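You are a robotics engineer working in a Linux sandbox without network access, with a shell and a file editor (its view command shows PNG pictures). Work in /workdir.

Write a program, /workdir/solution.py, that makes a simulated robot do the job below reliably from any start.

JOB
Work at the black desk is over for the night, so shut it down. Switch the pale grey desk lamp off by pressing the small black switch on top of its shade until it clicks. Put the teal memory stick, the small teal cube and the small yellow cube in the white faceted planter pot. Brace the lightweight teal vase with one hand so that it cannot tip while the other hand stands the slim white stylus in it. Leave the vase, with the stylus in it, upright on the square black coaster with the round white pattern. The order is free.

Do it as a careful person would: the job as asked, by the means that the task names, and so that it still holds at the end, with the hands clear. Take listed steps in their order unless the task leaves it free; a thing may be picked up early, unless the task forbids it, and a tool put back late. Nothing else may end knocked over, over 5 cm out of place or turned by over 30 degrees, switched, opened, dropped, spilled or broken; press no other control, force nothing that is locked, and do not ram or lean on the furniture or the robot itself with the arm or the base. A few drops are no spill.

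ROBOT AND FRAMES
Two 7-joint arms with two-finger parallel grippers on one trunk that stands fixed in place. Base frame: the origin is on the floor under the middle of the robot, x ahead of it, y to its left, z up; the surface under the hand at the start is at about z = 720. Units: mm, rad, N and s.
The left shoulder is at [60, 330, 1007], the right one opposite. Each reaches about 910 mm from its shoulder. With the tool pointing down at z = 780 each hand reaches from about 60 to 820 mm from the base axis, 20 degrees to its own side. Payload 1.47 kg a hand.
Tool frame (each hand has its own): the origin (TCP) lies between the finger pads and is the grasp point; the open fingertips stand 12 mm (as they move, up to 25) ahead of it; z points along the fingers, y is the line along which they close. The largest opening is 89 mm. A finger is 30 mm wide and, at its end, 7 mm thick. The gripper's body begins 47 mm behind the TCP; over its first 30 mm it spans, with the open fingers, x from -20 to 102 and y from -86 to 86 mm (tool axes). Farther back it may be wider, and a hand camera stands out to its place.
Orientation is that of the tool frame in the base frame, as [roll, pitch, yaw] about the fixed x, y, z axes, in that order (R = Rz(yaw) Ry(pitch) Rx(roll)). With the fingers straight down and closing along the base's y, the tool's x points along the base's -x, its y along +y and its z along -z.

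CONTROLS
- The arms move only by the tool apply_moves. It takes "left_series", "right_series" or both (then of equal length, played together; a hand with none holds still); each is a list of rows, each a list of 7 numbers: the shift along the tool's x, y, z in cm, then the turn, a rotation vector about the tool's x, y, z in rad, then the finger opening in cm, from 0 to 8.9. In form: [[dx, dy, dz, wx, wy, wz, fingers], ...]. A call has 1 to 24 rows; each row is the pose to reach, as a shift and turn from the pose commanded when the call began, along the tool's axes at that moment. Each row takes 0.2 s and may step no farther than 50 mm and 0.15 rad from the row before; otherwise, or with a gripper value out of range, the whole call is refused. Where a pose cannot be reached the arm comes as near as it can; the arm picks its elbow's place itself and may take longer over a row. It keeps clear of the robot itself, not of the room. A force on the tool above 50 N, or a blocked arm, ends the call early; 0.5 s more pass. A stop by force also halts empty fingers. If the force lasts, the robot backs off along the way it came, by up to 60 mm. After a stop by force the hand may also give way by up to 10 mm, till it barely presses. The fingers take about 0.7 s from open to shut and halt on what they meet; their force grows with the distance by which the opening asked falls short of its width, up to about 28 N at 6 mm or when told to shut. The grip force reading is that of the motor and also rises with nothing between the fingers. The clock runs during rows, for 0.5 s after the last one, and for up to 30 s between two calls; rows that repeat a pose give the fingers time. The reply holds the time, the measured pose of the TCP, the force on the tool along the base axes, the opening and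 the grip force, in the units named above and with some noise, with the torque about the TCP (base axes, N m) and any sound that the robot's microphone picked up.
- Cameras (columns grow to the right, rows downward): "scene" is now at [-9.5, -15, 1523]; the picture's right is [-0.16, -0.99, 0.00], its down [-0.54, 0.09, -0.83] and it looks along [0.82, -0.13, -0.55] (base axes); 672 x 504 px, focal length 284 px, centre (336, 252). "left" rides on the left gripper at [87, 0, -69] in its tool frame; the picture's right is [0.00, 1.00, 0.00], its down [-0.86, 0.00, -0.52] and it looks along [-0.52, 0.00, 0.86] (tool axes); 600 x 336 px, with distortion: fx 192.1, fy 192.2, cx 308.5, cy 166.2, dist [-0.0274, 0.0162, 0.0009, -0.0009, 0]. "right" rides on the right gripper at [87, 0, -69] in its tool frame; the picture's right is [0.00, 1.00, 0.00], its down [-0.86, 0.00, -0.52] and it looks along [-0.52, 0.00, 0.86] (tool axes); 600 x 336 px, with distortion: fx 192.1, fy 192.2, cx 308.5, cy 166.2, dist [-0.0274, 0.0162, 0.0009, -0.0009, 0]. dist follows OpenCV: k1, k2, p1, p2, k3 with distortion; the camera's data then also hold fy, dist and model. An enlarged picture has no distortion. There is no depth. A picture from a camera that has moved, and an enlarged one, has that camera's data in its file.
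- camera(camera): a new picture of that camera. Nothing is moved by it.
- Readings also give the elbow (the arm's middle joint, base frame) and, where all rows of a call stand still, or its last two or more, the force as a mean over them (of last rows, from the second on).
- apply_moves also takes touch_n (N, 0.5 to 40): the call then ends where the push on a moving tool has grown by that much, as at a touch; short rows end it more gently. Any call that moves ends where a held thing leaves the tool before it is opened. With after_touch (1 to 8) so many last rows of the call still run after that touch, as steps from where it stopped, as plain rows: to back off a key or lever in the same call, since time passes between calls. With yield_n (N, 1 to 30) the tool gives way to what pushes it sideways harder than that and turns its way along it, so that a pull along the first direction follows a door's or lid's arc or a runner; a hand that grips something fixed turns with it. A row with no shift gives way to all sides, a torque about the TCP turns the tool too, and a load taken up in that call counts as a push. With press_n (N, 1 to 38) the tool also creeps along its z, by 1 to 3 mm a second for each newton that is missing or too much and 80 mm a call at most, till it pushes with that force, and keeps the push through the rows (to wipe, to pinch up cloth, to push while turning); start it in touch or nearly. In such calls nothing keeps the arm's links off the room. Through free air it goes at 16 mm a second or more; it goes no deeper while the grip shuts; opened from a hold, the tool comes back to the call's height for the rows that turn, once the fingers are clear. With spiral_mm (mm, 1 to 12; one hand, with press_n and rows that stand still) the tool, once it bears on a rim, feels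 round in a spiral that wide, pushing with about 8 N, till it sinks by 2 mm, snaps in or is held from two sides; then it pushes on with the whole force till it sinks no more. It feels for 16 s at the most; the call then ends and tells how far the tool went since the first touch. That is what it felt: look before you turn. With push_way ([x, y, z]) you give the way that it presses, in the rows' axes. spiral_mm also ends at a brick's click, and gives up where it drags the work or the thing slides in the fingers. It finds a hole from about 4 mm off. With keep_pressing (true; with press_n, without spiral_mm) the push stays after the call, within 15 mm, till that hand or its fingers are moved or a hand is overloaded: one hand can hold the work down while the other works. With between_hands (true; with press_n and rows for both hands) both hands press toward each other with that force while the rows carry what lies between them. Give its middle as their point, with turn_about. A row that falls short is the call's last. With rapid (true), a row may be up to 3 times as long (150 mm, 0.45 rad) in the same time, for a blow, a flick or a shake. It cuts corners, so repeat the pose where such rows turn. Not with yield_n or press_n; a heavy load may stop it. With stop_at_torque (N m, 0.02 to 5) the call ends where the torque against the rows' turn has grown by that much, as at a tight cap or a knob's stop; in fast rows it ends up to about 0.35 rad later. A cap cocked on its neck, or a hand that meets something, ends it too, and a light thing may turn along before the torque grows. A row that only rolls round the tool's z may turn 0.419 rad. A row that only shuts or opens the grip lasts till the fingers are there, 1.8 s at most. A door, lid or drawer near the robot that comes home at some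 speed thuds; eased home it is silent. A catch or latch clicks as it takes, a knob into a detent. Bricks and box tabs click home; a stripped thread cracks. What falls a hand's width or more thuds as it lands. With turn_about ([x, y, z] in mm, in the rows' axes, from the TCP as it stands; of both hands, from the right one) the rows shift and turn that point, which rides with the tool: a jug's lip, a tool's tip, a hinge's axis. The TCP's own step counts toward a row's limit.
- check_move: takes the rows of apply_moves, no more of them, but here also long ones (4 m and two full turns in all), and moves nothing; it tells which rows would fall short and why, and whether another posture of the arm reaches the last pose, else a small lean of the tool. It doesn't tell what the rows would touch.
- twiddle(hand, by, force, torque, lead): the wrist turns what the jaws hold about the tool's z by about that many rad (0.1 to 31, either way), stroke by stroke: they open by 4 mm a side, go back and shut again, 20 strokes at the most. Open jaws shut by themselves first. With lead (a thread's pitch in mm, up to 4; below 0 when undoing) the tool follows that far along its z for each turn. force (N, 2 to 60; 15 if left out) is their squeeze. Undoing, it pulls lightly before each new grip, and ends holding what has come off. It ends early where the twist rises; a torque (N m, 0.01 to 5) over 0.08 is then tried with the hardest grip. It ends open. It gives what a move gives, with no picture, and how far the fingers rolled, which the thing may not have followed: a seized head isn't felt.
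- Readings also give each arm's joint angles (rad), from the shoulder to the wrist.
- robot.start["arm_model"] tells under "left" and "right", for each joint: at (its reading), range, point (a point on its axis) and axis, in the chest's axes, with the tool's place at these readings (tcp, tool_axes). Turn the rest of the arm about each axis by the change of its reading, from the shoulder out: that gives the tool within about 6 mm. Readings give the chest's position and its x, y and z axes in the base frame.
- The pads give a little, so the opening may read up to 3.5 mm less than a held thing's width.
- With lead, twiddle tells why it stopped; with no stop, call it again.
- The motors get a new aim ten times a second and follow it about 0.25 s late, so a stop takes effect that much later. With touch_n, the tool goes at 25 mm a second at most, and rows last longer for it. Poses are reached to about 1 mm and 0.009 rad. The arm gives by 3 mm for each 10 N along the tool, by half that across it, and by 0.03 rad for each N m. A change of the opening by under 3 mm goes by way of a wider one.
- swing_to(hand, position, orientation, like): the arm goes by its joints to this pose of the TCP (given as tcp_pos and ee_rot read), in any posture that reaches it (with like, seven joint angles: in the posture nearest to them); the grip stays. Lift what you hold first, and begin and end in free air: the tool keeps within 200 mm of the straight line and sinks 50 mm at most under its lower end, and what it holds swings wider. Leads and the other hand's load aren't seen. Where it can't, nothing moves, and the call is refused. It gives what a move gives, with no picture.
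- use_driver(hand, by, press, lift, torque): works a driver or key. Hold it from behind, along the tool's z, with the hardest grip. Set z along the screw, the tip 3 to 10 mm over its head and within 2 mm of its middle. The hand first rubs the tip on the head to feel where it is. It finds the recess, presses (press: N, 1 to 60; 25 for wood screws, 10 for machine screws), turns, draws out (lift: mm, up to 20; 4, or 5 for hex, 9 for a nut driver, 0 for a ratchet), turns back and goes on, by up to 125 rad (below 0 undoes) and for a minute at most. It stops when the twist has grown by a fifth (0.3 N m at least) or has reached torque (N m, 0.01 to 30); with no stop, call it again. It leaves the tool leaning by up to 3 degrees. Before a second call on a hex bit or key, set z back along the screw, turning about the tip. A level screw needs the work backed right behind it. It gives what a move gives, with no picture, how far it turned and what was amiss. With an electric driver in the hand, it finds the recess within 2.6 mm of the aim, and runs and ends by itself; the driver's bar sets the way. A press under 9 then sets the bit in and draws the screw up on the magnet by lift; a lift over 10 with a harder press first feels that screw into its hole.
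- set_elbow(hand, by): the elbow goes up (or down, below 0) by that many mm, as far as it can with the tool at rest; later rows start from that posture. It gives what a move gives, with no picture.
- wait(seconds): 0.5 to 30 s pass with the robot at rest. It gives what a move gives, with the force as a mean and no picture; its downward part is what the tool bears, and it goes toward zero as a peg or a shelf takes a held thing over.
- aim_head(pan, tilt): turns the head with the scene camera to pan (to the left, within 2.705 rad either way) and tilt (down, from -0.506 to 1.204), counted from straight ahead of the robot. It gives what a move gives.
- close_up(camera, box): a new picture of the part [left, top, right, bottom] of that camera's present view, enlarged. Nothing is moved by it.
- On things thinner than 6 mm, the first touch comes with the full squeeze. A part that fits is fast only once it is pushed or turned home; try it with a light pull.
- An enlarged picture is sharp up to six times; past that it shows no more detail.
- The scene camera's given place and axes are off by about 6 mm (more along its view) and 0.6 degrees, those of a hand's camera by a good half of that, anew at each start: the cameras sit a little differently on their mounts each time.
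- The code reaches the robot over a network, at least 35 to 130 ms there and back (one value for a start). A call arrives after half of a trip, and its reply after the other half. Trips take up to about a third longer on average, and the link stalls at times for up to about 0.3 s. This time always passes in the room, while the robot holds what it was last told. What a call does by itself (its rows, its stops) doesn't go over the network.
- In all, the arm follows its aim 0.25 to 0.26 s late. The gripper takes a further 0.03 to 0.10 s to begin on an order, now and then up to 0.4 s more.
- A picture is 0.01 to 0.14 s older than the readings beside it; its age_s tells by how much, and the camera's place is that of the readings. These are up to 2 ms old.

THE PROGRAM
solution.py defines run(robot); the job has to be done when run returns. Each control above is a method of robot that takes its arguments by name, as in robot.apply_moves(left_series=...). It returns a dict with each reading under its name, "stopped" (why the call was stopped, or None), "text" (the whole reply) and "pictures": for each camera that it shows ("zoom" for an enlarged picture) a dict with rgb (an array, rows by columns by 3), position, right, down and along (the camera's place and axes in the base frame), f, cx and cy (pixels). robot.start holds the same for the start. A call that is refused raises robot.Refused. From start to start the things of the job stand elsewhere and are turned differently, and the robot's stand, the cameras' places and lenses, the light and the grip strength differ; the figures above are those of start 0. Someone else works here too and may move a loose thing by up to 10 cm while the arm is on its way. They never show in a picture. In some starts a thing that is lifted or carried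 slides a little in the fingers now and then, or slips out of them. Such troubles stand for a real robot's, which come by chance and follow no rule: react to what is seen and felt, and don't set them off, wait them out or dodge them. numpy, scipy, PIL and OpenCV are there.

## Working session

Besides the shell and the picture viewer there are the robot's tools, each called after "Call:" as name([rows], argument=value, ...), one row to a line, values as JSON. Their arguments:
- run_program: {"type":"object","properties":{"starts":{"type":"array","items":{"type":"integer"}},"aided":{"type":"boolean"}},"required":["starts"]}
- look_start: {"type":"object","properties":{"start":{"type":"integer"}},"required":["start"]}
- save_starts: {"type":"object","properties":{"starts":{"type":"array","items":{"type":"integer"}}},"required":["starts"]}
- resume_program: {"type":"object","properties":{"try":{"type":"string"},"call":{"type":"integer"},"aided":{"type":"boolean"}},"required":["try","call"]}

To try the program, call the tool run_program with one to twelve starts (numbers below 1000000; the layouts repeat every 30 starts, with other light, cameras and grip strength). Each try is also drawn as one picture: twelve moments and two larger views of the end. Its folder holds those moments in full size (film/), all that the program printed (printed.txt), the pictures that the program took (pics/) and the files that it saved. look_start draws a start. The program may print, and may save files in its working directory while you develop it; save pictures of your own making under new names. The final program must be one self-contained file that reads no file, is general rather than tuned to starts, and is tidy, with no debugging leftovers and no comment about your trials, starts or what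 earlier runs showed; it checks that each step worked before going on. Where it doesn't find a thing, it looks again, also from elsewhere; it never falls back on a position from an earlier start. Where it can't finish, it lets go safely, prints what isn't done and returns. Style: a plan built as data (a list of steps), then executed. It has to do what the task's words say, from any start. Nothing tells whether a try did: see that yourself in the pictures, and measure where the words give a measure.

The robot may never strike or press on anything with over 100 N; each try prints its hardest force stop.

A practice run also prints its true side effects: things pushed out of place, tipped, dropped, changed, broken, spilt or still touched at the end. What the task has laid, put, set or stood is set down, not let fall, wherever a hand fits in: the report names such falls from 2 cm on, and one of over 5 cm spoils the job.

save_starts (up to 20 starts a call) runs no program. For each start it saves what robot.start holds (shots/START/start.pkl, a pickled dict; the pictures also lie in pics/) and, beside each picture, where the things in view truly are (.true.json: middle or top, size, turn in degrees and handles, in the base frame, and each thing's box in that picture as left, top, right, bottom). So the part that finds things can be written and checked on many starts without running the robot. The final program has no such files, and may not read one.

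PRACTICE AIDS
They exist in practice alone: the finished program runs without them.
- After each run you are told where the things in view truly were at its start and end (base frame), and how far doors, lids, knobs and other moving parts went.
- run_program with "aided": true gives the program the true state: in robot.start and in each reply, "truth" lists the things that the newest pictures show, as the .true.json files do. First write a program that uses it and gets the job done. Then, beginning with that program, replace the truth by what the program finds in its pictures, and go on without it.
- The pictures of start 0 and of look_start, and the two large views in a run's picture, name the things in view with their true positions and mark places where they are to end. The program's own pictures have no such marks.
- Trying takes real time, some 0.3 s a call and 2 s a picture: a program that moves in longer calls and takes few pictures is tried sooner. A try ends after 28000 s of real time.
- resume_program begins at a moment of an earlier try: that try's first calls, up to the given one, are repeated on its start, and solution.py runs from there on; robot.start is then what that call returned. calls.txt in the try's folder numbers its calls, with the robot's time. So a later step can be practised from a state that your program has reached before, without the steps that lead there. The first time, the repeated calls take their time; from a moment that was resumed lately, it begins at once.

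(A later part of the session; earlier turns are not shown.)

```bash
cd /workdir && cat src/30_room.py src/40_view.py src/45_finding.py
```

```text
# ---------------------------------------------------------------- the room

# The furniture, with some margin, in the desk's own frame: origin under its front right corner,
# x towards the wall, y to the left. Where that frame lies is measured from the pictures.
DESK_TOP = block((0, 800), (0, 1700), (600, DESK_Z))
FURNITURE = {
    "wall": block((790, 900), (-1500, 2000), (0, 2400)),
    "bench": block((25, 800), (-1600, -92), (0, 1075)),
    "things on the bench": block((70, 800), (-1600, -120), (1000, 1112)),
    "printer": block((190, 800), (-1600, -260), (1000, 1650)),
    "print head": block((400, 620), (-300, -100), (1230, 1650)),
    "jug": block((30, 300), (-700, -400), (1000, 1300)),
    "duster": rod((430, -55, 600), (430, -55, 1060), 60),
    "laptop": block((242, 504), (364, 738), (932, 966), yaw=-12, pitch=-25),
    "laptop stand": block((320, 560), (388, 696), (700, 925), yaw=-12),
    "laptop lid": block((458, 500), (340, 716), (990, 1265), yaw=-12),
    "monitor": block((400, 700), (680, 1400), (700, 1450)),
    "keyboard": block((290, 520), (780, 1400), (700, 765)),
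    "mouse": rod((182, 606, 700), (182, 606, 772), 65),
    "speaker": block((433, 623), (52, 224), (700, 982), yaw=-12),
    "modem": block((520, 760), (240, 340), (700, 1030), yaw=-12),
    "lamp shade": rod((545, 190, 1240), (497, 164, 1354), 100),
    "lamp cap": rod((497, 164, 1354), (466, 148, 1427), 45),
    "lamp arm": rod((520, 120, 1405), (780, 20, 1170), 35),
}
UNEVEN = [block((10, 80), (25, 70), (700, 728)), block((76, 266), (435, 680), (700, 723), yaw=-11)]
# The laptop's lead lies across the desk and then rises to the laptop; its true course is traced in the pictures.
LEAD_RADIUS = 2.0
LEAD = beads(8, (0, 323, 722), (160, 335, 722), (205, 337, 735), (280, 338, 815), (352, 344, 958))[:, :3]
PAD_PLACE, PAD_YAW = np.array([171.0, 557.0, DESK_Z]), radians(-101.2)
WORK_AREA = np.array([(x, y, DESK_Z) for x in (-20, 260, 540) for y in (-10, 300, 610)])
SEARCH_POINTS = np.array([(x, y, DESK_Z) for x, y in ((330, 240), (120, 330), (120, 120), (330, 110), (100, 480))])
SWITCH_PLACE, SWITCH_AXIS = np.array([470.0, 148.0, 1423.0]), unit([0.36, 0.21, -0.91])
LAMPLIT_WALL, UNLIT_WALL = (np.array([(795, y, z) for y in range(-30, 400, 10) for z in range(low, low + 120, 10)])
                            for low in (1150, 1380))


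# ---------------------------------------------------------------- the things of the job

CUBE_EDGE, STYLUS_HALF, STYLUS_RADIUS = 22.0, 83.0, 4.5
PLANTER_HEIGHT, VASE_HEIGHT, COASTER_HEIGHT = 65.0, 120.0, 4.0
VASE_PROFILE = [(0, 30), (10, 36.5), (20, 41), (30, 44), (42, 45.5), (55, 44), (70, 40), (85, 34), (100, 27), (120, 19)]

# Each thing's own frame stands on the desk under its middle. `sides` is how often it repeats in one turn.
Kind = namedtuple("Kind", "sides solids")
KINDS = {
    "teal cube": Kind(4, [block((-11, 11), (-11, 11), (0, CUBE_EDGE))]),
    "yellow cube": Kind(4, [block((-11, 11), (-11, 11), (0, CUBE_EDGE))]),
    "memory stick": Kind(2, [block((-26.5, 26.5), (-9, 9), (0, 8))]),
    "stylus": Kind(2, [block((-STYLUS_HALF, STYLUS_HALF), (-STYLUS_RADIUS, STYLUS_RADIUS), (0, 2 * STYLUS_RADIUS))]),
    "planter": Kind(360, [rod((0, 0, 0), (0, 0, PLANTER_HEIGHT), 44)]),
    "vase": Kind(360, [rod((0, 0, 0), (0, 0, z), r) for z, r in ((70, 45), (95, 37), (VASE_HEIGHT, 27))]),
    "coaster": Kind(360, [block((-50, 50), (-50, 50), (0, COASTER_HEIGHT))]),
}
TALL = ("vase", "planter")
BULKY = (*TALL, "coaster")
STYLUS_IN_VASE = rod((0, 0, VASE_HEIGHT), (0, 0, 172), 22)


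class Thing:
    def __init__(self, name, foot, yaw=0.0):
        self.name, self.foot, self.yaw = name, np.array(foot, float), yaw
        self.frame = pose(about(UP, yaw), foot)

    def solids(self):
        return [solid.moved(self.frame) for solid in KINDS[self.name].solids]

    def change_since(self, before):
        """The least motion that brings the thing from where it was to where it is."""
        turn = wrapped(self.yaw - before.yaw, 2 * math.pi / KINDS[self.name].sides)
        return pose(about(UP, turn), self.foot) @ pose(np.eye(3), -before.foot)


# ---------------------------------------------------------------- pictures

# How strongly a pixel has each tint; a step of one is a clear difference.
TINTS = {
    "teal": lambda r, g, b: 7 * (np.minimum(g, b) - r) / (np.maximum(g, b) + 40),
    "yellow": lambda r, g, b: 7 * np.maximum(np.minimum(2 * g - r - b, 2 * (r - b)), 0) / (r + 40),
    "orange": lambda r, g, b: 6 * (r - b) / (r + 40),
    "white": lambda r, g, b: 4 * np.log(np.minimum(np.minimum(r, g), b) + 25),
    "light": lambda r, g, b: 4 * np.log((r + g + b) / 3 + 25),
}


class View:
    """A picture, freed of distortion, with its camera's data; `offset` corrects the camera's place."""

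    def __init__(self, picture, offset=0.0):
        self.rgb = np.asarray(picture["rgb"], np.float32)
        self.position = np.array(picture["position"], float) + offset
        self.axes = np.array([picture["right"], picture["down"], picture["along"]], float)
        self.focal = np.array([picture["f"], picture.get("fy", picture["f"])])
        self.centre = np.array([picture["cx"], picture["cy"]]) - 0.5
        self.size = np.array(self.rgb.shape[1::-1])
        self.shown = np.ones(self.rgb.shape[:2], np.float32)
        self.tints = {}
        if picture.get("dist") is not None:
            lens = np.array([[self.focal[0], 0, self.centre[0]], [0, self.focal[1], self.centre[1]], [0, 0, 1]])
            self.rgb, self.shown = (cv2.undistort(layer, lens, np.array(picture["dist"], float))
                                    for layer in (self.rgb, self.shown))

    def pixels(self, points):
        local = (np.asarray(points, float) - self.position) @ self.axes.T
        return local[..., :2] / np.maximum(local[..., 2:], 1) * self.focal + self.centre

    def ray(self, pixel):
        return unit(np.append((pixel - self.centre) / self.focal, 1) @ self.axes)

    def scale(self, point):
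        """Pixels to the millimetre at a point."""
        return self.focal[0] / max((point - self.position) @ self.axes[2], 30)

    def box(self, points):
        """The part of the picture that holds the points, as close_up takes it."""
        pixels = self.pixels(points)
        corners = np.clip([np.floor(pixels.min(0)), np.ceil(pixels.max(0))], 0, self.size)
        return [int(value) for value in corners.ravel()]

    def tint(self, name, blur=0.7):
        if (name, blur) not in self.tints:
            plain = TINTS[name](*np.moveaxis(cv2.GaussianBlur(self.rgb, (0, 0), 0.5), -1, 0))
            self.tints[name, blur] = cv2.GaussianBlur(plain, (0, 0), blur)
        return self.tints[name, blur]

    def read(self, layer, pixels):
        """A layer's values at these pixels; NaN where the picture does not show them."""
        where = np.clip(pixels, -9, 9999).reshape(-1, pixels.shape[-2], 2).astype(np.float32)
        values, shown = (cv2.remap(one, where, None, cv2.INTER_LINEAR) for one in (layer, self.shown))
        return np.where(shown > 0.99, values, np.nan).reshape(pixels.shape[:-1])

    def without(self, *clouds):
        """The same view, less what the hull of each cloud of points covers."""
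        view = copy.copy(self)
        view.shown = self.shown.copy()
        for cloud in clouds:
            hull = cv2.convexHull(np.clip(self.pixels(cloud), -9999, 9999).round().astype(np.int32))
            cv2.fillConvexPoly(view.shown, hull, 0.0)
        return view


def meeting_point(sightings):
    """Where two of the sight lines (origin, direction) meet at a fair angle, or None."""
    for (a, u), (b, v) in itertools.combinations(sightings[::-1], 2):
        if u @ v < math.cos(radians(18)):
            s, t = np.linalg.lstsq(np.column_stack([u, -v]), b - a, rcond=None)[0]
            if math.dist(a + s * u, b + t * v) < 4:
                return (a + s * u + b + t * v) / 2
    return None


# ---------------------------------------------------------------- how things look

def corners(x, y, z):
    return np.array(list(itertools.product(x, y, z)), float)


def hoops(profile, sides=20):
    """The corners of a turned shape, from its (height, radius) pairs."""
    return np.array([r * heading(2 * math.pi * k / sides) + z * UP for z, r in profile for k in range(sides)])


def rounded(half_x, half_y, radius, z):
    return (corners((radius - half_x, half_x - radius), (radius - half_y, half_y - radius), (z,))[:, None]
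            + hoops([(0, radius)], 12)).reshape(-1, 3)


def slab(level, length, width, half):
    """The blob that lies within `half` of a rectangle with these half sides."""
    off = lambda along, across: np.hypot(np.maximum(np.abs(along) - length, 0), np.maximum(np.abs(across) - width, 0))
    return Blob(level, math.hypot(length, width), half, off, np.arange(0, 180, min(57 * half / length, 15)) if length else [0])


def off_ring(along, across, radius):
    return np.abs(np.hypot(along, across) - radius)


def off_coaster_pattern(along, across):
    return np.minimum(off_ring(along, across, 27.9), np.abs(np.maximum(np.abs(along), np.abs(across)) - 42.6))


# A mark is the outline of some corners: a patch of its tint, a hole in it, or a thin line of it.
Mark = namedtuple("Mark", "form tint corners weight", defaults=[1.0])
# A blob is a thing's rough plan at some level: what lies within `half` of a figure that reaches so far from its
# middle. off(along, across) is the distance from the figure, and `yaws` are the figure's turns to try (degrees).
Blob = namedtuple("Blob", "level reach half off yaws")
# `turns` are the yaws to try, `slack` how far the blob may lie from the thing, and `least` the match that counts
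# as found. `guises` holds the marks for each way that the thing may lie.
Look = namedtuple("Look", "blob turns slack least guises")

CUBE = corners((-11, 11), (-11, 11), (0, CUBE_EDGE))
VASE = hoops(VASE_PROFILE)
PLANTER = hoops([(0, 28.5), (33, 44), (PLANTER_HEIGHT, 38.8)], 7)
STYLUS = hoops([(-STYLUS_HALF, 1), (15 - STYLUS_HALF, STYLUS_RADIUS), (STYLUS_HALF, STYLUS_RADIUS)], 8)[:, ::-1]
# The pointed and the blunt end of the stylus, each from its tip along z.
STYLUS_ENDS = [[Mark("patch", "white", hoops([(0, tip), (taper, STYLUS_RADIUS), (45, STYLUS_RADIUS)], 8))]
               for tip, taper in ((1, 15), (3.5, 1.5))]
SWITCH_MARKS = [Mark("hole", "light", corners((-4.5, 4.5), (-4.5, 4.5), (0, 4)) @ rod(0 * UP, SWITCH_AXIS, 1).rotation.T)]
OPEN_FINGER = np.vstack([corners((-14.6, 14.6), (y,), z) for y, z in ((44.5, (9, -21.4)), (51.5, (16.4,)), (53.1, (-22.4,)))])
FINGER_MARKS = [Mark("hole", "light", OPEN_FINGER * (1, side, 1)) for side in (1, -1)]
STICK_GUISES = [[Mark("patch", "teal", corners((-26.5 * end, 14.2 * end), *body)),
                 Mark("patch", "white", corners((14.2 * end, 26.5 * end), *plug), 0.4)]
                for body, plug in ((((-9.2, 9.2), (2, 5)), ((-5.5, 5.5), (2, 6))), (((-4, 4), (2, 17)), ((-2, 2), (3, 15))))
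                for end in (1, -1)]
VASE_MOUTH = Mark("hole", "light", hoops([(VASE_HEIGHT, 12.7)]), 0.5)
COASTER_RING = Mark("line", "white", hoops([(COASTER_HEIGHT, 27.9)], 32))
COASTER_BORDER = Mark("line", "white", rounded(42.6, 42.6, 6.5, COASTER_HEIGHT))
COASTER_BLOB = Blob(COASTER_HEIGHT, 60, 1.5, off_coaster_pattern, range(0, 90, 3))
LOOKS = {
    "planter": Look(Blob(PLANTER_HEIGHT, 35, 3, lambda u, v: off_ring(u, v, 35), [0.0]), range(0, 50, 10), 6, 0.55, [[
        Mark("patch", "white", PLANTER), Mark("line", "white", hoops([(PLANTER_HEIGHT, 36.8)], 7))]]),
    "vase": Look(slab(50, 0, 0, 42), (0,), 12, 0.5, [[Mark("patch", "teal", VASE), VASE_MOUTH]]),
    "coaster": Look(COASTER_BLOB, (-1, 0, 1), 3, 0.42, [[COASTER_RING, COASTER_BORDER]]),
    "covered coaster": Look(COASTER_BLOB, (-1, 0, 1), 4, 0.25, [[COASTER_BORDER]]),
    "teal cube": Look(slab(11, 0, 0, 10), range(0, 90, 15), 5, 0.6, [[Mark("patch", "teal", CUBE)]]),
    "yellow cube": Look(slab(11, 0, 0, 10), range(0, 90, 15), 5, 0.5, [[Mark("patch", "yellow", CUBE)]]),
    "memory stick": Look(slab(4, 12, 0, 7), (-10, 0, 10), 8, 0.6, STICK_GUISES),
    "stylus": Look(slab(4, 78, 0, 3.5), (-1, 0, 1), 4, 0.75,
                   [[Mark("patch", "white", STYLUS * (end, 1, 1) + STYLUS_RADIUS * UP)] for end in (1, -1)]),
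    "mouse pad": Look(slab(2, 102, 75, 20), (-5, 0, 5), 16, 0.7, [[Mark("patch", "orange", rounded(122.5, 95, 12, 2))]]),
}


# ---------------------------------------------------------------- finding things

COMPASS = np.array([heading(angle)[:2] for angle in np.radians(np.arange(1, 360, 7.5))])


def outlines(pixels, count=64):
    """Points spread evenly round the hull of each set of pixels (n, m, 2), and the outward normals there."""
    rows = np.arange(len(pixels))[:, None]
    hull = pixels[rows, (pixels @ COMPASS.T).argmax(1)]
    hull = np.concatenate([hull, hull[:, :1]], axis=1)
    along = np.cumsum(np.linalg.norm(np.diff(hull, axis=1, prepend=hull[:, :1]), axis=2) + 1e-6, axis=1)
    along = (along / along[:, -1:] + 2 * rows).ravel()
    points, ahead = (np.stack([np.interp((np.arange(count) + share) / count + 2 * rows, along, hull[..., k].ravel())
                               for k in (0, 1)], axis=-1) for share in (0.49, 0.51))
    return points, unit(ahead - points + 1e-12)[..., ::-1] * (1, -1)


def match(view, marks, frames, reach=1.5):
    """How well the marks fit the picture, up to 1, at each of the frames; `reach` is the fit's slack in pixels."""
    total = 0.0
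    for form, tint, points, weight in marks:
        on, outward = outlines(view.pixels(points @ frames[:, :3, :3].transpose(0, 2, 1) + frames[:, None, :3, 3]))
        layer, step = view.tint(tint, reach / 2), outward * (reach + (form == "line"))
        inner, outer = view.read(layer, on - step), view.read(layer, on + step)
        if form == "line":
            contrast = 1.5 * (view.read(layer, on) - np.maximum(inner, outer) / 2 - (inner + outer) / 4)
        else:
            contrast = inner - outer if form == "patch" else outer - inner
        seen = np.mean(np.isfinite(contrast), axis=1)
        total += weight * np.nansum(np.tanh(contrast), axis=1) / contrast.shape[1] / np.maximum(0.3 + 0.7 * seen, 0.6)
    return total / sum(mark.weight for mark in marks)


def settle(view, marks, frames_at, guesses, steps, slack):
    """Slides the marks from the best of the guesses to where they fit best; gives the match and the settings.

    frames_at turns rows of settings into frames; `steps` are the settings' changes for about a millimetre."""
    guesses = np.array(guesses, float)
    moves = np.array(list(itertools.product(*[(0, -step, step) if step else (0,) for step in steps])))
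    scale = view.scale(frames_at(guesses)[0, :3, 3])
    stride = slack / 2
    guesses = guesses[np.argsort(-match(view, marks, frames_at(guesses), max(round(slack * scale / 2), 1.5)))[:6]]
    tries = (guesses[:, None] + stride * moves).reshape(-1, len(steps))
    for _ in range(40):
        reach = max(round(stride * scale * 1.5) / 1.5, 1.5)
        scores = match(view, marks, frames_at(tries), reach)
        if scores.argmax() == 0:
            if stride < 0.3:
                break
            stride /= 2
        tries = tries[scores.argmax()] + stride * moves
    return scores.max(), tries[0]


def best_fit(fits):
    return max(fits, key=lambda fit: fit[0], default=(0.0, None))


def frames_of(turns, places):
    """A frame for each row of rotation vectors and of places."""
    frames = np.tile(np.eye(4), (len(places), 1, 1))
    frames[:, :3, :3], frames[:, :3, 3] = Rotation.from_rotvec(turns).as_matrix(), places
    return frames


def standing_frames(settings):
    """Frames on the desk from rows of x, y, yaw and seeming size, which takes up a camera's error along its view."""
    frames = frames_of(settings[:, 2:3] * UP, settings[:, :3] * (1, 1, 0) + DESK_Z * UP)
    frames[:, :3, :3] *= np.clip(settings[:, 3], 0.93, 1.07)[:, None, None]
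    return frames


def blob_places(view, look, middle, radius, allowed, count=4):
    """The likeliest places (x, y, yaw) of a thing within so far of `middle`, by its rough plan."""
    level, reach, half, off_figure, yaws = look.blob
    cell, rim = max(half / 5, 1.5), max(half / 2, 4)
    extent = math.ceil((reach + half + 1.5 * rim) / cell)
    offsets = np.arange(-extent - radius // cell, extent + radius // cell + 1) * cell
    plan = at_height(middle, DESK_Z + level) + np.stack(np.meshgrid(offsets, offsets, [0], indexing="ij"), axis=-1)[:, :, 0]
    layer = view.read(view.tint(look.guises[0][0].tint), view.pixels(plan))
    if np.isnan(layer).all():
        return []
    layer = np.nan_to_num(layer, nan=np.nanpercentile(layer, 30)).astype(np.float32)
    u, v = np.mgrid[-extent:extent + 1, -extent:extent + 1] * cell
    yaws, responses = np.radians(yaws), []
    for yaw in yaws:
        off = off_figure(u * math.cos(yaw) + v * math.sin(yaw), v * math.cos(yaw) - u * math.sin(yaw))
        inner, outer = off <= half, np.abs(off - half - rim) <= rim / 2
        responses.append(cv2.filter2D(layer, -1, (inner / inner.sum() - outer / outer.sum()).astype(np.float32)))
    best = np.max(responses, axis=0)[extent:-extent, extent:-extent]
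    i, j = np.nonzero(best == ndimage.maximum_filter(best, size=int((half + 10) / cell) * 2 + 1))
    order = np.argsort(-best[i, j])[:60]
    i, j = i[order] + extent, j[order] + extent
    good = allowed(plan[i, j])
    return [(*plan[a, b, :2], yaws[np.argmax([one[a, b] for one in responses])]) for a, b in zip(i[good], j[good])][:count]


def fit_thing(view, name, place):
    """Fits a thing's marks near a rough place (x, y, yaw); gives the match and the thing."""
    look = LOOKS[name]
    guesses = [(*place[:2], place[2] + radians(turn), 1.0) for turn in look.turns]
    steps = (1, 1, (len(look.turns) > 1) / np.abs(look.guises[0][-1].corners[:, 0]).max(), 0.012 * (name in BULKY))
    score, (x, y, yaw, _) = best_fit(settle(view, marks, standing_frames, guesses, steps, look.slack) for marks in look.guises)
    return score, Thing(name, (x, y, DESK_Z), yaw)


def find_thing(view, name, middle, radius, allowed):
    """The best fit of a thing within so far of `middle`, at places that are allowed; gives the match and the thing."""
    return best_fit(fit_thing(view, name, place) for place in blob_places(view, LOOKS[name], middle, radius, allowed))


def trace_lead(view, lead, across, slack, watched=True):
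    """The lead's points, moved sideways to the smooth course on which the picture shows a thin line.

    Points that are not `watched` are not looked for and only follow the others."""
    shifts = np.arange(-slack, slack + 1.0)
    points = lead[:, None] + shifts[:, None] * across
    pixels, layer = view.pixels(points), view.tint("light", 0.4)
    step = view.pixels(points + across) - pixels
    side = unit(step) * np.clip(3.5 * np.linalg.norm(step, axis=2, keepdims=True), 2.5, 9)
    on, left, right = (view.read(layer, pixels + k * side) for k in (0, -1, 1))
    line = np.maximum(on - np.maximum(left, right), (np.minimum(left, right) - on) / 1.5)
    costs = 0.003 * np.abs(shifts) - np.nan_to_num(np.tanh(3 * np.maximum(line, 0))) * np.reshape(watched, (-1, 1))
    total, origins = costs[-1] + np.abs(shifts) / 10, []
    for row in costs[-2::-1]:
        choices = total + 0.025 * (shifts[:, None] - shifts) ** 2
        origins.append(choices.argmin(1))
        total = row + choices.min(1)
    course = [total.argmin()]
    for origin in origins[::-1]:
        course.append(origin[course[-1]])
    return points[np.arange(len(lead)), course]
```

```bash
cd /workdir && cat src/50_body.py src/55_watcher.py
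```

```text
# ---------------------------------------------------------------- moving

TRAVEL_OPENING = 40.0
OTHER = {"left": "right", "right": "left"}


class Body:
    """The robot with its newest readings, and motions that keep clear of what is known of the room."""

    def __init__(self, robot):
        self.robot, self.readings = robot, dict(robot.start)
        self.arms = {hand: Arm(hand, robot.start) for hand in ("left", "right")}
        self.openings = {hand: WIDE_OPEN for hand in self.arms}
        self.loads = {hand: None for hand in self.arms}
        self.desk_frame, self.lead, self.lead_give = np.eye(4), LEAD, 20.0
        self.things, self.stowed, self.at_rest = {}, set(), False

    def call(self, name, **arguments):
        try:
            reply = getattr(self.robot, name)(**arguments)
        except self.robot.Refused as refusal:
            raise Setback(f"{name} was refused: {refusal}") from refusal
        self.readings.update(reply)
        return reply

    def tool(self, hand):
        rotation = Rotation.from_euler("xyz", self.readings[hand + "_ee_rot"]).as_matrix()
        return pose(rotation, self.readings[hand + "_tcp_pos"])

    def joints(self, hand):
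        return np.array(self.readings[hand + "_joint angles"])

    def width(self, hand):
        return self.readings[hand + "_opening"]

    def in_room(self, solids):
        return [solid.moved(self.desk_frame) for solid in solids]

    def obstacles(self, without=()):
        solids = TRUNK + self.in_room(solid for name, solid in FURNITURE.items() if name not in without)
        solids += [solid for name, thing in self.things.items() if name not in without for solid in thing.solids()]
        if "stylus" in self.stowed and "vase" not in without:
            solids.append(STYLUS_IN_VASE.moved(self.things["vase"].frame))
        return solids

    def space(self, hand, opening=None, without=(), other_at=None):
        """The hand's surroundings, less the named things; the other arm stands as now, or at all of other_at."""
        other = OTHER[hand]
        postures = [self.joints(other)] if other_at is None else other_at
        balls = [self.arms[other].balls(posture[None], self.width(other), None if k else self.loads[other])
                 for k, posture in enumerate(postures)]
        other_balls = np.vstack([middles[0] for middles, _ in balls]), np.concatenate([radii for _, radii in balls])
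        hanging = self.lead[self.lead[:, 2] > DESK_Z + 14]
        knots = hanging[np.linspace(0, len(hanging) - 1, 5).astype(int)]
        return Space(self.arms[hand], opening or max(self.width(hand), self.openings[hand]), self.loads[hand],
                     DESK_TOP.moved(self.desk_frame), self.obstacles(without), other_balls,
                     [rod(a, b, 2 * LEAD_RADIUS) for a, b in zip(knots, knots[1:])], self.lead_give)

    def fits(self, hand, space, way):
        """Whether the arm, from the posture that it has now, can follow the way."""
        return space.rate(self.joints(hand)[None], np.array([[self.tool(hand), *way[1:]]]))[0][0] > LEAST_GAP - 6

    def reach(self, hand, ways, costs=0.0, work=None):
        """Chooses one of the tool ways, goes to its first pose, and gives its index.

        The ways are judged in the space `work`, the route there among all that is known."""
        if self.openings[hand] > TRAVEL_OPENING + 10:
            self.grip(hand, TRAVEL_OPENING)
        ways, costs, work = np.array(ways), np.zeros(len(ways)) + costs, work or self.space(hand)
        options = work.rank(self.joints(hand), ways, costs)
        if not options:
            raise NoRoom(f"the {hand} arm has no room for it")
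        for _ in range(4):
            now = self.joints(hand)
            route = Router(self.space(hand).excuse(now), work, ways, costs, options).search(now)
            if route is None:
                break
            if all(self.follow(hand, leg) for leg in route.legs[:-1]):
                self.follow(hand, route.legs[-1])
                if self.fits(hand, work, ways[route.index]):
                    return route.index
        raise NoRoom(f"the {hand} arm finds no free way")

    def follow(self, hand, leg):
        """Goes one leg of a route, and tells whether the arm has come to stand as foreseen."""
        if leg.poses is None:
            self.call("swing_to", hand=hand, position=list(self.readings[hand + "_tcp_pos"]),
                      orientation=list(self.readings[hand + "_ee_rot"]), like=leg.posture.tolist())
        else:
            self.move(hand, *leg.poses)
        return np.abs(self.joints(hand) - leg.posture).max() < 0.25

    def play(self, hand, poses, **options):
        """One row for each pose, in as few calls as may be; ends at the first stop."""
        self.at_rest = False
        for k in range(0, len(poses), 24):
            back = np.linalg.inv(self.tool(hand))
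            rows = [[*(step[:3, 3] / 10).tolist(), *Rotation.from_matrix(step[:3, :3]).as_rotvec().tolist(),
                     self.openings[hand] / 10] for step in back @ np.array(poses[k:k + 24])]
            reply = self.call("apply_moves", **{hand + "_series": rows}, **options)
            if reply["stopped"]:
                break
        return reply

    def glide(self, hand, *goals, pace=40.0, **options):
        """Moves evenly through the goals, at most `pace` mm a row, and gives the reply."""
        keys = [self.tool(hand), *goals]
        lengths = [max(distance / pace, angle / 0.13, 1e-6) for distance, angle in map(span, keys, keys[1:])]
        marks = np.concatenate([[0], np.cumsum(lengths)])
        rows = np.interp(np.linspace(0, marks[-1], math.ceil(marks[-1]) + 1)[1:], marks, np.arange(len(keys)))
        legs = np.minimum(rows.astype(int), len(goals) - 1)
        return self.play(hand, [blend(keys[k], keys[k + 1], [r - k])[0] for k, r in zip(legs, rows)], **options)

    def move(self, hand, *goals, pace=40.0):
        """A glide that has to arrive."""
        reply = self.glide(hand, *goals, pace=pace)
        distance, angle = span(self.tool(hand), goals[-1])
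        if reply["stopped"] or distance > 8 or angle > 0.06:
            raise Setback(f"the {hand} hand did not arrive: {reply['stopped']}")

    def grip(self, hand, opening):
        self.openings[hand] = float(np.clip(opening, 0, WIDE_OPEN))
        self.play(hand, [self.tool(hand)])
        return self.width(hand)


# ---------------------------------------------------------------- looking

Hold = namedtuple("Hold", "name frame least")
STRAY = 130.0


def silhouette(name, foot, with_stylus=False):
    """Clouds of points whose hulls cover a tall thing in any picture."""
    clouds = [(VASE if name == "vase" else hoops([(0, 30), (33, 44), (PLANTER_HEIGHT, 39)])) * 1.05 + foot]
    return clouds + [hoops([(VASE_HEIGHT, 13), (170, 26)]) + foot] * with_stylus


class Watcher(Body):
    """What the robot learns from its cameras."""

    def __init__(self, robot):
        super().__init__(robot)
        self.held = {hand: None for hand in self.arms}
        self.head = View(robot.start["pictures"]["scene"])
        self.camera_errors = {camera: np.zeros(3) for camera in ("scene", "left", "right")}
        self.lamp_off, self.last_coaster = False, None

    def look(self, hand):
        picture = self.call("camera", camera=hand)["pictures"][hand]
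        return View(picture, self.tool(hand)[:3, :3] @ self.camera_errors[hand])

    def look_closely(self, points):
        """An enlarged picture of these points from the head's camera."""
        picture = self.call("close_up", camera="scene", box=self.head.box(points))["pictures"]["zoom"]
        return View(picture, self.camera_errors["scene"])

    def turn_head(self, pan, tilt):
        self.call("aim_head", pan=float(pan), tilt=float(tilt))
        self.head = View(self.call("camera", camera="scene")["pictures"]["scene"])

    def calibrate(self, hand, view):
        """Learns how far the hand's camera is off from where the wide open fingers are in its picture."""
        tool = self.tool(hand)
        frames = lambda shifts: tool @ frames_of(0 * shifts, shifts)
        along = view.axes[2] @ tool[:3, :3]
        score, shift = best_fit(settle(view, FINGER_MARKS, frames, [depth * along], (1, 1, 1), 5) for depth in (-9, -3, 3, 9))
        if score > 0.55:
            self.camera_errors[hand] -= shift
            view.position -= tool[:3, :3] @ shift

    # ---- the desk and the lamp

    def place_desk(self, view, middle, radius):
        """Sets the desk's frame by the orange mouse pad; tells whether the picture shows that."""
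        score, pad = find_thing(view, "mouse pad", middle, radius, lambda points: points[:, 0] > -200)
        if score < LOOKS["mouse pad"].least:
            return False
        turn = about(UP, wrapped(pad.yaw - PAD_YAW, math.pi))
        self.move_desk(pose(turn, pad.foot - turn @ PAD_PLACE))
        return True

    def move_desk(self, frame):
        self.desk_frame, self.lead = frame, carry(frame, LEAD)

    def find_desk(self):
        """Finds the desk, looking round if need be, and leaves the head aimed at the work."""
        pans = [0.0, -0.7, 0.7]
        while not self.place_desk(self.head, (450, 0), 650):
            if not pans:
                raise Setback("the desk is not to be seen")
            self.turn_head(pans.pop(0), 0.75)
        sight = carry(self.desk_frame, WORK_AREA).mean(0) - self.head.position
        self.turn_head(math.atan2(sight[1], sight[0]), math.atan2(-sight[2], math.hypot(*sight[:2])))
        pad = carry(self.desk_frame, PAD_PLACE)
        self.place_desk(self.look_closely(pad + hoops([(0, 200)])), pad, 50)

    def align_desk(self, switch):
        """Corrects the desk's frame and the head's camera by where the hand's camera has found the switch."""
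        shift = at_height(switch - carry(self.desk_frame, SWITCH_PLACE), 0)
        self.move_desk(shifted(self.desk_frame, shift))
        self.camera_errors["scene"] += shift

    def sight_switch(self, view):
        """The sight line to the lamp's switch in a list, which is empty if the picture does not show it."""
        guess = carry(self.desk_frame, SWITCH_PLACE)
        plane = np.linalg.svd([guess - view.position])[2][1:]
        frames = lambda shifts: np.array([pose(self.desk_frame[:3, :3], place) for place in guess + shifts @ plane])
        guesses = np.mgrid[-30:31:2, -30:31:2].reshape(2, -1).T
        score, shift = settle(view, SWITCH_MARKS, frames, guesses, (1, 1), 2)
        return [(view.position, unit(guess + shift @ plane - view.position))] * bool(score > 0.7)

    def lamp_glow(self):
        """How bright the wall behind the lamp is, against the wall higher up."""
        view = self.look("right")
        lit, unlit = (np.nanmean(view.read(view.rgb.mean(2), view.pixels(carry(self.desk_frame, wall))))
                      for wall in (LAMPLIT_WALL, UNLIT_WALL))
        return lit / unlit

    # ---- the things on the desk

    def in_sight(self, view, points):
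        """Which of the points lie over the desk, with no furniture between them and the camera."""
        lines = points[:, None] + np.linspace(0, 0.9, 40)[:, None] * (view.position - points)[:, None]
        on_desk = carry(np.linalg.inv(self.desk_frame), points)[:, :2].min(1) > -10
        return on_desk & (gap_to(self.in_room(FURNITURE.values()), lines).min(1) > -15)

    def less_tall_things(self, view, but=None):
        """The view without what the vase and the planter cover, and so without what is in them."""
        return view.without(*(cloud for name in TALL if name != but and name in self.things for cloud in
                              silhouette(name, self.things[name].foot, name == "vase" and "stylus" in self.stowed)))

    def less_all_things(self, view):
        solids = [solid for name, thing in self.things.items() if name not in TALL for solid in thing.solids()]
        return self.less_tall_things(view).without(*(
            solid.middle + corners(*[(-1, 1)] * 3) * solid.half @ solid.rotation.T for solid in solids))

    def seek(self, view, name, middle, radius, avoid=()):
        """Looks for one thing in a picture, not at the places to avoid; gives the match and the thing, or None."""
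        def allowed(points):
            return self.in_sight(view, points) & [all(apart(point, other) > 18 for other in avoid) for point in points]

        view = view if name == "vase" else self.less_tall_things(view, but=name)
        score, thing = find_thing(view, name, middle, radius, allowed)
        if score >= LOOKS[name].least:
            self.last_coaster = thing if name == "coaster" else self.last_coaster
            return score, thing
        if name == "coaster" and self.last_coaster:
            score, thing = fit_thing(view, "covered coaster", (*self.last_coaster.foot[:2], self.last_coaster.yaw))
            if score >= LOOKS[thing.name].least and apart(thing.foot, self.last_coaster.foot) < 10:
                return score, Thing(name, thing.foot, thing.yaw)
        return score, None

    def take_in(self, view, names, middle, radius):
        """Notes where the picture shows the named things, and gives the names of those that it shows."""
        scores = {}
        for name in (name for name in (*BULKY, "stylus", "yellow cube", "teal cube", "memory stick") if name in names):
            scores[name], thing = self.seek(view, name, middle, radius)
            if thing:
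                self.things[name] = thing
            else:
                del scores[name]
        teal = sorted({"teal cube", "memory stick"} & set(scores), key=scores.get)
        if len(teal) == 2 and apart(*(self.things[name].foot for name in teal)) < 18:
            _, self.things[teal[0]] = self.seek(view, teal[0], middle, radius, [self.things[teal[1]].foot])
            if not self.things[teal[0]]:
                del self.things[teal[0]], scores[teal[0]]
        self.stowed -= set(scores)
        return set(scores)

    def survey(self):
        """Finds everything on the desk afresh with the head's camera."""
        area = carry(self.desk_frame, WORK_AREA)
        view = self.look_closely(np.vstack([area, area + UP * VASE_HEIGHT]))
        self.things = {}
        self.take_in(view, KINDS, area.mean(0), 310)
        self.lead = trace_lead(self.less_all_things(view), carry(self.desk_frame, LEAD), self.desk_frame[:3, 1], 70)

    def scan(self, hand, names):
        self.take_in(self.look(hand), names, self.tool(hand)[:3, 3], 260)

    def glance(self, hand, name):
        """Looks for a thing from near by, and notes what else is plainly no longer where it was. Gives it or None."""
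        view = self.look(hand)
        held = [hold.name for hold in self.held.values() if hold]
        for other in (other for other in TALL if other in self.things and other not in (name, *held)):
            score, thing = self.seek(view, other, self.things[other].foot, STRAY)
            if score > 0.7 and apart(thing.foot, self.things[other].foot) > 12:
                self.things[other] = thing
        _, thing = self.seek(view, name, self.things[name].foot, STRAY)
        self.things[name] = thing or self.things[name]
        if name not in BULKY:
            near = (self.lead[:, 2] < DESK_Z + 12) & (gap_to(self.things[name].solids(), self.lead) < 50)
            self.lead = trace_lead(self.less_all_things(view), self.lead, self.desk_frame[:3, 1], 12, near)
        return thing

    def spot(self, hand, name):
        """Finds a thing again from near by."""
        if not self.glance(hand, name):
            raise Setback(f"the {name} is not where it was")
        return self.things[name]

    def seen_in_planter(self, name):
        """Whether the right hand's camera sees the thing's tint in the planter's mouth."""
        view, foot = self.look("right"), self.things["planter"].foot
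        inside = foot + hoops(itertools.product((30, 55), range(2, 28, 2)), 24)
        tint = view.read(view.tint(LOOKS[name].guises[0][0].tint), view.pixels(inside))
        rim = view.read(view.tint(LOOKS[name].guises[0][0].tint), view.pixels(foot + hoops([(PLANTER_HEIGHT, 32)])))
        return np.mean(tint > np.nanmedian(rim) + 0.8) > 0.12

    # ---- the stylus at the vase

    def sight_mouth(self, view):
        """Where the middle of the vase's mouth is."""
        guesses = [(*self.things["vase"].foot[:2] + shift, 0, 1) for shift in np.mgrid[-12:13:4, -12:13:4].reshape(2, -1).T]
        score, (x, y, _, _) = settle(view, [VASE_MOUTH], standing_frames, guesses, (1, 1, 0, 0.02), 3)
        return at_height((x, y) if score > 0.4 else self.things["vase"].foot, DESK_Z + VASE_HEIGHT)

    def sight_stylus(self, tip, down):
        """The vase's mouth, and the held stylus's tip and direction in the right tool's frame, by the left camera."""
        view, tool = self.look("left"), self.tool("right")
        grip = tip - down * ((tip - tip_reach(2 * STYLUS_RADIUS) * UP) @ down)

        def frames(settings):
            """From rows of the stylus's tilt in the fingers, its length below them, and a shift across them."""
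            turns = Rotation.from_rotvec(settings[:, :1] * (0, 1, 0))
            upright = Rotation.from_matrix(rod(down, 0 * down, 1).rotation)
            return tool @ frames_of((turns * upright).as_rotvec(), grip + turns.apply(down) * settings[:, 1:2]
                                    + turns.apply(np.cross(down, (0, 1, 0))) * settings[:, 2:])

        guesses = list(itertools.product(np.arange(-0.4, 0.41, 0.02), math.dist(tip, grip) + np.arange(-15, 21, 5), [0]))
        score, settings = best_fit(settle(view, marks, frames, guesses, (0.007, 1, 1), 3) for marks in STYLUS_ENDS)
        if score > 0.62:
            end = np.linalg.inv(tool) @ frames(settings[None])[0]
            tip, down = end[:3, 3], -end[:3, 2]
        return self.sight_mouth(view), tip, down

    def seen_in_vase(self, hand):
        """Whether the hand's camera sees the end of the stylus stand out of the vase's mouth."""
        view, foot = self.look(hand), self.things["vase"].foot

        def frames(settings):
            """From rows of where the stylus passes the mouth and how it leans."""
            leans = unit(np.column_stack([np.clip(settings[:, 2:], -0.35, 0.35), np.ones(len(settings))]))
            mouths = foot + np.column_stack([np.clip(settings[:, :2], -14, 14), np.full(len(settings), VASE_HEIGHT)])
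            return frames_of(np.cross(UP, leans), mouths + 45 * leans) @ np.diag([1, -1, -1, 1])

        guesses = list(itertools.product(*[range(-12, 13, 4)] * 2, *[(-0.25, -0.12, 0, 0.12, 0.25)] * 2))
        return settle(view, STYLUS_ENDS[1], frames, guesses, (1, 1, 0.03, 0.03), 3)[0] > 0.6
```

```bash
cd /workdir && sed -n 1,300p src/60_skills.py
```

```text
# ---------------------------------------------------------------- handling

# How a small thing is pinched: the width between the fingers, how high their tips stay and how the hand is turned
# to the thing; then how far from the thing's middle and at what lean (degrees) it may be done, best first.
Pinch = namedtuple("Pinch", "width above turn asides leans")
PINCHES = {
    "teal cube": Pinch(CUBE_EDGE, 10.0, 0, (0,), (0, -12, 12, -24, 24, -36, 36)),
    "yellow cube": Pinch(CUBE_EDGE, 10.0, 0, (0,), (0, -12, 12, -24, 24, -36, 36)),
    "memory stick": Pinch(18.0, 0.0, 0, (0, -7, 7), (0, -10, 10, -20, 20)),
    "stylus": Pinch(2 * STYLUS_RADIUS, 0.0, 0, (61,), (-12, 0, -20)),
}
# Pinches that only serve to bring a thing out of a tight spot.
MAKESHIFT_PINCHES = {
    "memory stick": [Pinch(53.0, 0.0, 90, (0, -6, 6, -11, 11), (0, -12, 12, -24, 24, -36, 36)),
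                     Pinch(18.0, 0.0, 0, (14, -14, 21, -21), (0, -12, 12, -24, 24))],
    "stylus": [Pinch(2 * STYLUS_RADIUS, 0.0, 0, (0, -30, 30, -55, 55), (0, -15, 15, -30, 30, -45, 45))],
}
PAD_HALF = 15.0
CARRY_GRIP, BRACE_GRIP, CARRY_HEIGHT = 66.0, 92.0, 18.0
FACINGS = np.radians(np.arange(-180, 180, 20))
VASE_BALLS = np.array([(0, 0, z, r) for z, r in ((45, 45), (78, 37), (105, 26), (135, 20), (155, 22))]
                      + [(*point, 12) for point in hoops([(12, 24)], 8)])
Team = namedtuple("Team", "cost foot left way")


def way_to_vase(tool):
    """The open fingers come in where the vase is slim, and then sink round its belly."""
    high = shifted(tool, 22 * UP)
    return [backed(high, 70), high, tool]


def best_of_each(options, now=None):
    """The best option for each way, best first; postures far from `now` count as a little worse."""
    if now is not None:
        options = [option._replace(cost=option.cost + 0.25 * effort(option.postures[0], now)) for option in options]
    best = {}
    for option in sorted(options, key=lambda option: option.cost):
        best.setdefault(option.index, option)
    return list(best.values())


class Worker(Watcher):
    """The handling that the job is made of. Anything that goes amiss raises Setback."""

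    def approach(self, hand, name, plan, space, opening=None, still_good=lambda way: True):
        """Goes to the start of the best way to a thing, and looks at the thing again from there.

        plan(thing) gives the ways and their costs, space() where to judge them. Gives the way, fitted to the look."""
        for _ in range(5):
            before = self.things[name]
            ways, costs = plan(before)
            planned = np.array(ways[self.reach(hand, ways, costs, space())])
            if opening:
                self.grip(hand, opening)
            way = self.spot(hand, name).change_since(before) @ planned
            distance, angle = span(planned[1], way[1])
            near = distance < 3 and angle < 0.06 or distance < 18 and angle < 0.25 and self.fits(hand, space(), way)
            if near and still_good(way):
                return way
        raise Setback(f"the {name} is never where it was last seen")

    def feel_to(self, hand, goal, pace=2.5):
        """Creeps towards the goal and stops at a touch; tells whether it touched."""
        stopped = self.glide(hand, goal, pace=pace, touch_n=3.0)["stopped"]
        self.check_hold(hand)
        return bool(stopped)

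    def take(self, hand, name, least, most):
        """Shuts the fingers on a thing whose width has to lie between least and most."""
        width = self.grip(hand, 0)
        if self.readings["stopped"] or not least < width < most:
            raise Setback(f"the {hand} fingers missed the {name}")
        frame = np.linalg.inv(self.tool(hand)) @ self.things[name].frame
        frame[1, 3] = 0.0
        self.held[hand] = Hold(name, frame, max(0.3 * width, 5))

    def check_hold(self, hand):
        if self.held[hand] and self.width(hand) < self.held[hand].least:
            raise Setback(f"the {self.held[hand].name} slipped out of the {hand} hand")

    def let_go(self, hand, spare):
        self.grip(hand, self.width(hand) + spare)
        self.held[hand] = self.loads[hand] = None

    def draw_back(self, hand, by=70.0):
        """Takes the open hand back the way its fingers point, or as near to that as there is room for."""
        tool, space = self.tool(hand), self.space(hand, without=self.things)
        goals = [shifted(backed(tool, share * by), up * UP) for share in (1, 0.7, 0.4) for up in (15, 0, 30)]
        ways = np.array([blend(tool, goal, (0, 0.5, 1)) for goal in goals])
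        gap, strain, _ = space.rate(np.tile(self.joints(hand), (len(ways), 1)), ways)
        self.glide(hand, goals[np.argmin(tightness(gap, strain) + 0.3 * np.arange(len(ways)))], pace=15)

    def park(self, hand):
        """Takes the hand up and out of the head's view of the work."""
        side, work = (1 if hand == "left" else -1), self.space(hand, TRAVEL_OPENING)
        work.soft, work.give = [rod(self.head.position, point, 5) for point in carry(self.desk_frame, WORK_AREA)], 72.0
        if work.clearance(self.joints(hand)[None])[0] < 25 or self.tool(hand)[2, 3] < 1000:
            self.reach(hand, [[grasp(np.array([x, side * y, z]), facing, lean)]
                              for x, y, z in ((330, 330, 1230), (330, 330, 1050), (200, 500, 1280), (150, 650, 1280))
                              for facing in FACINGS[::2] for lean in (-0.6, 0.0, 0.6)], work=work)

    def park_left(self):
        try:
            self.park("left")
        except NoRoom:
            self.park("right")
            self.park("left")

    def take_stock(self):
        """Clears the head's view and finds where everything is now."""
        self.park_left()
        self.park("right")
        self.survey()
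        self.at_rest = True

    def need(self, *names):
        """Makes sure that the things' places are known: by the head's camera, else by the right hand's."""
        missing = lambda: [name for name in names if name not in self.things and name not in self.stowed]
        if missing():
            self.take_stock()
        for point in carry(self.desk_frame, SEARCH_POINTS):
            if not missing():
                return
            with contextlib.suppress(NoRoom):
                self.reach("right", [[grasp(point, facing, lean, 210)] for facing in FACINGS for lean in (-0.3, 0, 0.3, 0.6)])
                self.scan("right", missing())
        if missing():
            raise Setback("not to be found: " + ", ".join(missing()))

    def recover(self):
        """After a setback: puts down what the hands hold, takes them clear, and looks afresh."""
        for hand in ("right", "left"):
            hold = self.held[hand]
            if hold and self.width(hand) > hold.least and hand == "right":
                self.put_vase_aside() if hold.name == "vase" else self.put_aside()
            elif self.tool(hand)[2, 3] < DESK_Z + 200:
                self.let_go(hand, 8 if self.tool(hand)[2, 2] < -0.75 else WIDE_OPEN)
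                self.draw_back(hand)
            self.held[hand] = self.loads[hand] = None
        self.take_stock()

    # ---- the lamp

    def switch_lamp_off(self):
        switch, axis = self.find_switch(), self.desk_frame[:3, :3] @ SWITCH_AXIS
        ways = []
        for facing in math.atan2(axis[1], axis[0]) + np.radians([-40, -30, -20, -10, 0, 10]):
            along = unit(heading(facing) - axis * (heading(facing) @ axis))
            axes = np.column_stack([-axis, np.cross(axis, along), along]) @ about((0, 1, 0), radians(-4))
            on_it = pose(axes, switch - axes @ (-PAD_HALF, 0, 16))
            ways.append([shifted(on_it, -30 * axis), shifted(on_it, -7 * axis), shifted(on_it, 9 * axis)])
        clear, near, deep = ways[self.reach("right", ways, work=self.space("right", 1.0, without=["lamp cap"]))]
        self.grip("right", 0)
        before = self.lamp_glow()
        self.move("right", near, pace=10)
        for force in (2.5, 2.0, 2.0):
            reply = self.glide("right", deep, pace=0.8, touch_n=force)
            if "click" in reply["text"] or not reply["stopped"]:
                break
        self.glide("right", shifted(self.tool("right"), -10 * axis), pace=3)
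        self.move("right", clear, pace=10)
        if self.lamp_glow() > before * (0.97 if "click" in reply["text"] else 0.85):
            raise Setback("the lamp's light has not gone out")
        self.lamp_off = True

    def find_switch(self):
        """Sights the switch with the right hand's camera from two sides; the first picture also calibrates it."""
        guess, sightings = carry(self.desk_frame, SWITCH_PLACE), []
        ahead = math.atan2(self.desk_frame[1, 0], self.desk_frame[0, 0])
        for facing, lean, distance, above in ((10, 112, 55, 30), (-15, 85, 120, 0), (35, 85, 85, 0), (-25, 85, 85, 0)):
            ways = [[grasp(guess + above * UP, ahead + radians(facing + turn), radians(lean + nod), distance)]
                    for turn in (-8, 0, 8) for nod in (-5, 0, 5)]
            self.reach("right", ways, work=self.space("right", WIDE_OPEN))
            if above:
                self.grip("right", WIDE_OPEN)
            view = self.look("right")
            if above:
                self.calibrate("right", view)
            sightings += self.sight_switch(view)
            switch = meeting_point(sightings)
            if switch is not None:
                self.align_desk(switch)
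                return switch
        raise Setback("the lamp's switch is not to be seen")

    # ---- small things

    def lead_gap(self, tool, opening):
        """How far the lead stays from the fingers and from the space between them."""
        tip, half = tip_reach(opening), opening / 2 + 7
        jaws = block((-PAD_HALF, PAD_HALF), (-half, half), (tip - 45, tip)).moved(tool)
        return jaws.distance(beads(2, *self.lead[::3])[:, :3]).min() - LEAD_RADIUS

    def finger_room(self, name, width, tool):
        """The widest fair opening for a pinch at this pose, and the gap that it leaves to the thing's neighbours."""
        near = [solid for other, thing in self.things.items() if other != name for solid in thing.solids()]
        for spare in (18, 13, 9, 6):
            balls = finger_balls(width + spare)
            gap = min((gap_to(near, carry(tool, balls[:, :3])) - balls[:, 3]).min(), self.lead_gap(tool, width + spare))
            if gap > 2:
                break
        return width + spare, gap

    def slide_out(self, thing, grip):
        """The shift that draws a flat thing, held at `grip`, out from under the lead; none if it lies free."""
        solid, = thing.solids()
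        if solid.half[2] > 8 or solid.distance(beads(2, *self.lead[::3])[:, :3]).min() > 0:
            return np.zeros(3)
        crossing, across = self.lead[solid.distance(self.lead).argmin()], self.desk_frame[:3, 1]
        away = across * np.sign((grip - crossing) @ across)
        return away * ((crossing - solid.middle) @ away + np.abs(away @ solid.rotation) @ solid.half + 15)

    def pinch_ways(self, thing, pinch, shun_lead=False):
        """Ways to look at a thing, pinch it and lift it, and their costs."""
        sides, ways, costs = KINDS[thing.name].sides, [], []
        others = [solid for name, other in self.things.items() if name not in (thing.name, "coaster") for solid in other.solids()]
        spine = carry(thing.frame, np.linspace(-1, 1, 9)[:, None] * (KINDS[thing.name].solids[0].half[0], 0, 0) + 5 * UP)
        for side, aside, lean in itertools.product(range(sides), pinch.asides, np.radians(pinch.leans)):
            facing = thing.yaw + radians(pinch.turn) + side * 2 * math.pi / sides
            tip = thing.foot + aside * heading(facing) + UP * (pinch.above + PAD_HALF * abs(math.sin(lean)))
            tool = grasp(tip, facing, lean, tip_reach(pinch.width))
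            opening, gap = self.finger_room(thing.name, pinch.width, tool)
            if shun_lead and self.lead_gap(tool, opening) < 1:
                continue
            slide = self.slide_out(thing, tip)
            swept = gap_to(others, spine + np.linspace(0, 1, 6)[:, None, None] * slide).min() if slide.any() else 99
            bump = gap_to(self.in_room(UNEVEN), tip) < 18 and not pinch.above
            ways.append([backed(tool, 75), backed(tool, 30), tool, shifted(tool, slide + 6 * UP), shifted(tool, slide + 35 * UP)])
            costs.append(5 * abs(lean - radians(pinch.leans[0])) + 0.4 * pinch.asides.index(aside)
                         + (pinch.width + 18 - opening) / 8 + max(2 - gap, 0) + 1.5 * bump
                         + np.linalg.norm(slide) / 40 + max(12 - swept, 0))
        if not ways:
            raise NoRoom(f"the lead is in the way at the {thing.name}")
        return ways, costs

    def pinch_space(self, pinch, without=()):
        flat = [name for name in self.things if name not in ("planter", "vase")]
        return self.space("right", pinch.width + 14, without=[*flat, *without])

    def pick(self, name, pinch, shun_lead):
        """Pinches a small thing with the right hand and lifts it."""
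        self.openings["right"] = min(pinch.width + 18, TRAVEL_OPENING)
        _, above, tool, drawn, lifted = self.approach(
            "right", name, lambda thing: self.pinch_ways(thing, pinch, shun_lead), lambda: self.pinch_space(pinch),
            still_good=lambda way: not shun_lead or self.lead_gap(way[2], pinch.width + 6) > -0.5)
        self.openings["right"], _ = self.finger_room(name, pinch.width, tool)
        self.move("right", above, backed(tool, 16), pace=15)
        if self.feel_to("right", tool if pinch.above else shifted(tool, -2 * UP)):
            if self.tool("right")[2, 3] > tool[2, 3] + 11 - pinch.above / 2:
                raise Setback(f"the fingers came down on something beside the {name}")
            self.glide("right", shifted(self.tool("right"), 1.2 * UP))
        self.take("right", name, min(pinch.width / 2, 5), pinch.width + min(0.3 * pinch.width, 8))
        solid = KINDS[name].solids[0].moved(self.held["right"].frame)
        reach = solid.rotation[:, 0] * (solid.half[0] - solid.half[1])
        self.loads["right"] = beads(solid.half[1] + 1, solid.middle - reach, solid.middle + reach)
        del self.things[name]
        self.move("right", shifted(tool, 6 * UP), drawn, lifted, pace=10)
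        self.check_hold("right")

    def fetch(self, name):
        """Picks a small thing up properly, first bringing it into the open if there is no room for that."""
        for shun_lead, pinch in itertools.product((True, False), (PINCHES[name], *MAKESHIFT_PINCHES.get(name, ()))):
            try:
                self.pick(name, pinch, shun_lead)
            except NoRoom:
                continue
            if pinch is not PINCHES[name]:
                self.put_aside()
                self.pick(name, PINCHES[name], True)
            return
        raise NoRoom(f"the right hand has no room to take the {name}")

    def free_spots(self, radius, without=()):
        """Even places on the desk, near the robot, with so much room round them."""
        spots = carry(self.desk_frame, [(x, y, DESK_Z) for x in range(55, 270, 35) for y in range(75, 400, 35)])
        return spots[(gap_to(self.obstacles(without), spots) > radius) & (self.gap_to_bumps(spots) > 36)]

    def gap_to_bumps(self, points):
        return np.minimum(gap_to(self.in_room(UNEVEN), points), self.gap_to_lead(points))

    def gap_to_lead(self, points):
        return spatial.KDTree(self.lead).query(points)[0] - LEAD_RADIUS

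    def put_aside(self):
        """Lays the small thing that the right hand holds on a free part of the desk."""
        name, frame, _ = self.held["right"]
        if name == "stylus" and self.tool("right")[2, 2] > -0.75:
            self.glide("right", at_level(self.tool("right"), DESK_Z + VASE_HEIGHT + 175), pace=15)
        ends = np.linspace(-1, 1, 5)[:, None] * (KINDS[name].solids[0].half[0], 0, 0)
        obstacles, places, costs = self.obstacles(), [], []
        for spot, yaw in itertools.product(self.free_spots(35), FACINGS[::2]):
            place = Thing(name, spot, yaw)
            room = min(gap_to(obstacles, carry(place.frame, ends)).min(), self.gap_to_bumps(carry(place.frame, ends)).min() + 10)
            if room > 30 and carry(np.linalg.inv(self.desk_frame) @ place.frame, ends)[:, :2].min() > 30:
                places.append(place)
                costs.append(max(110 - room, 0) / 25)
        if not places:
            raise NoRoom(f"there is no free place for the {name}")
```

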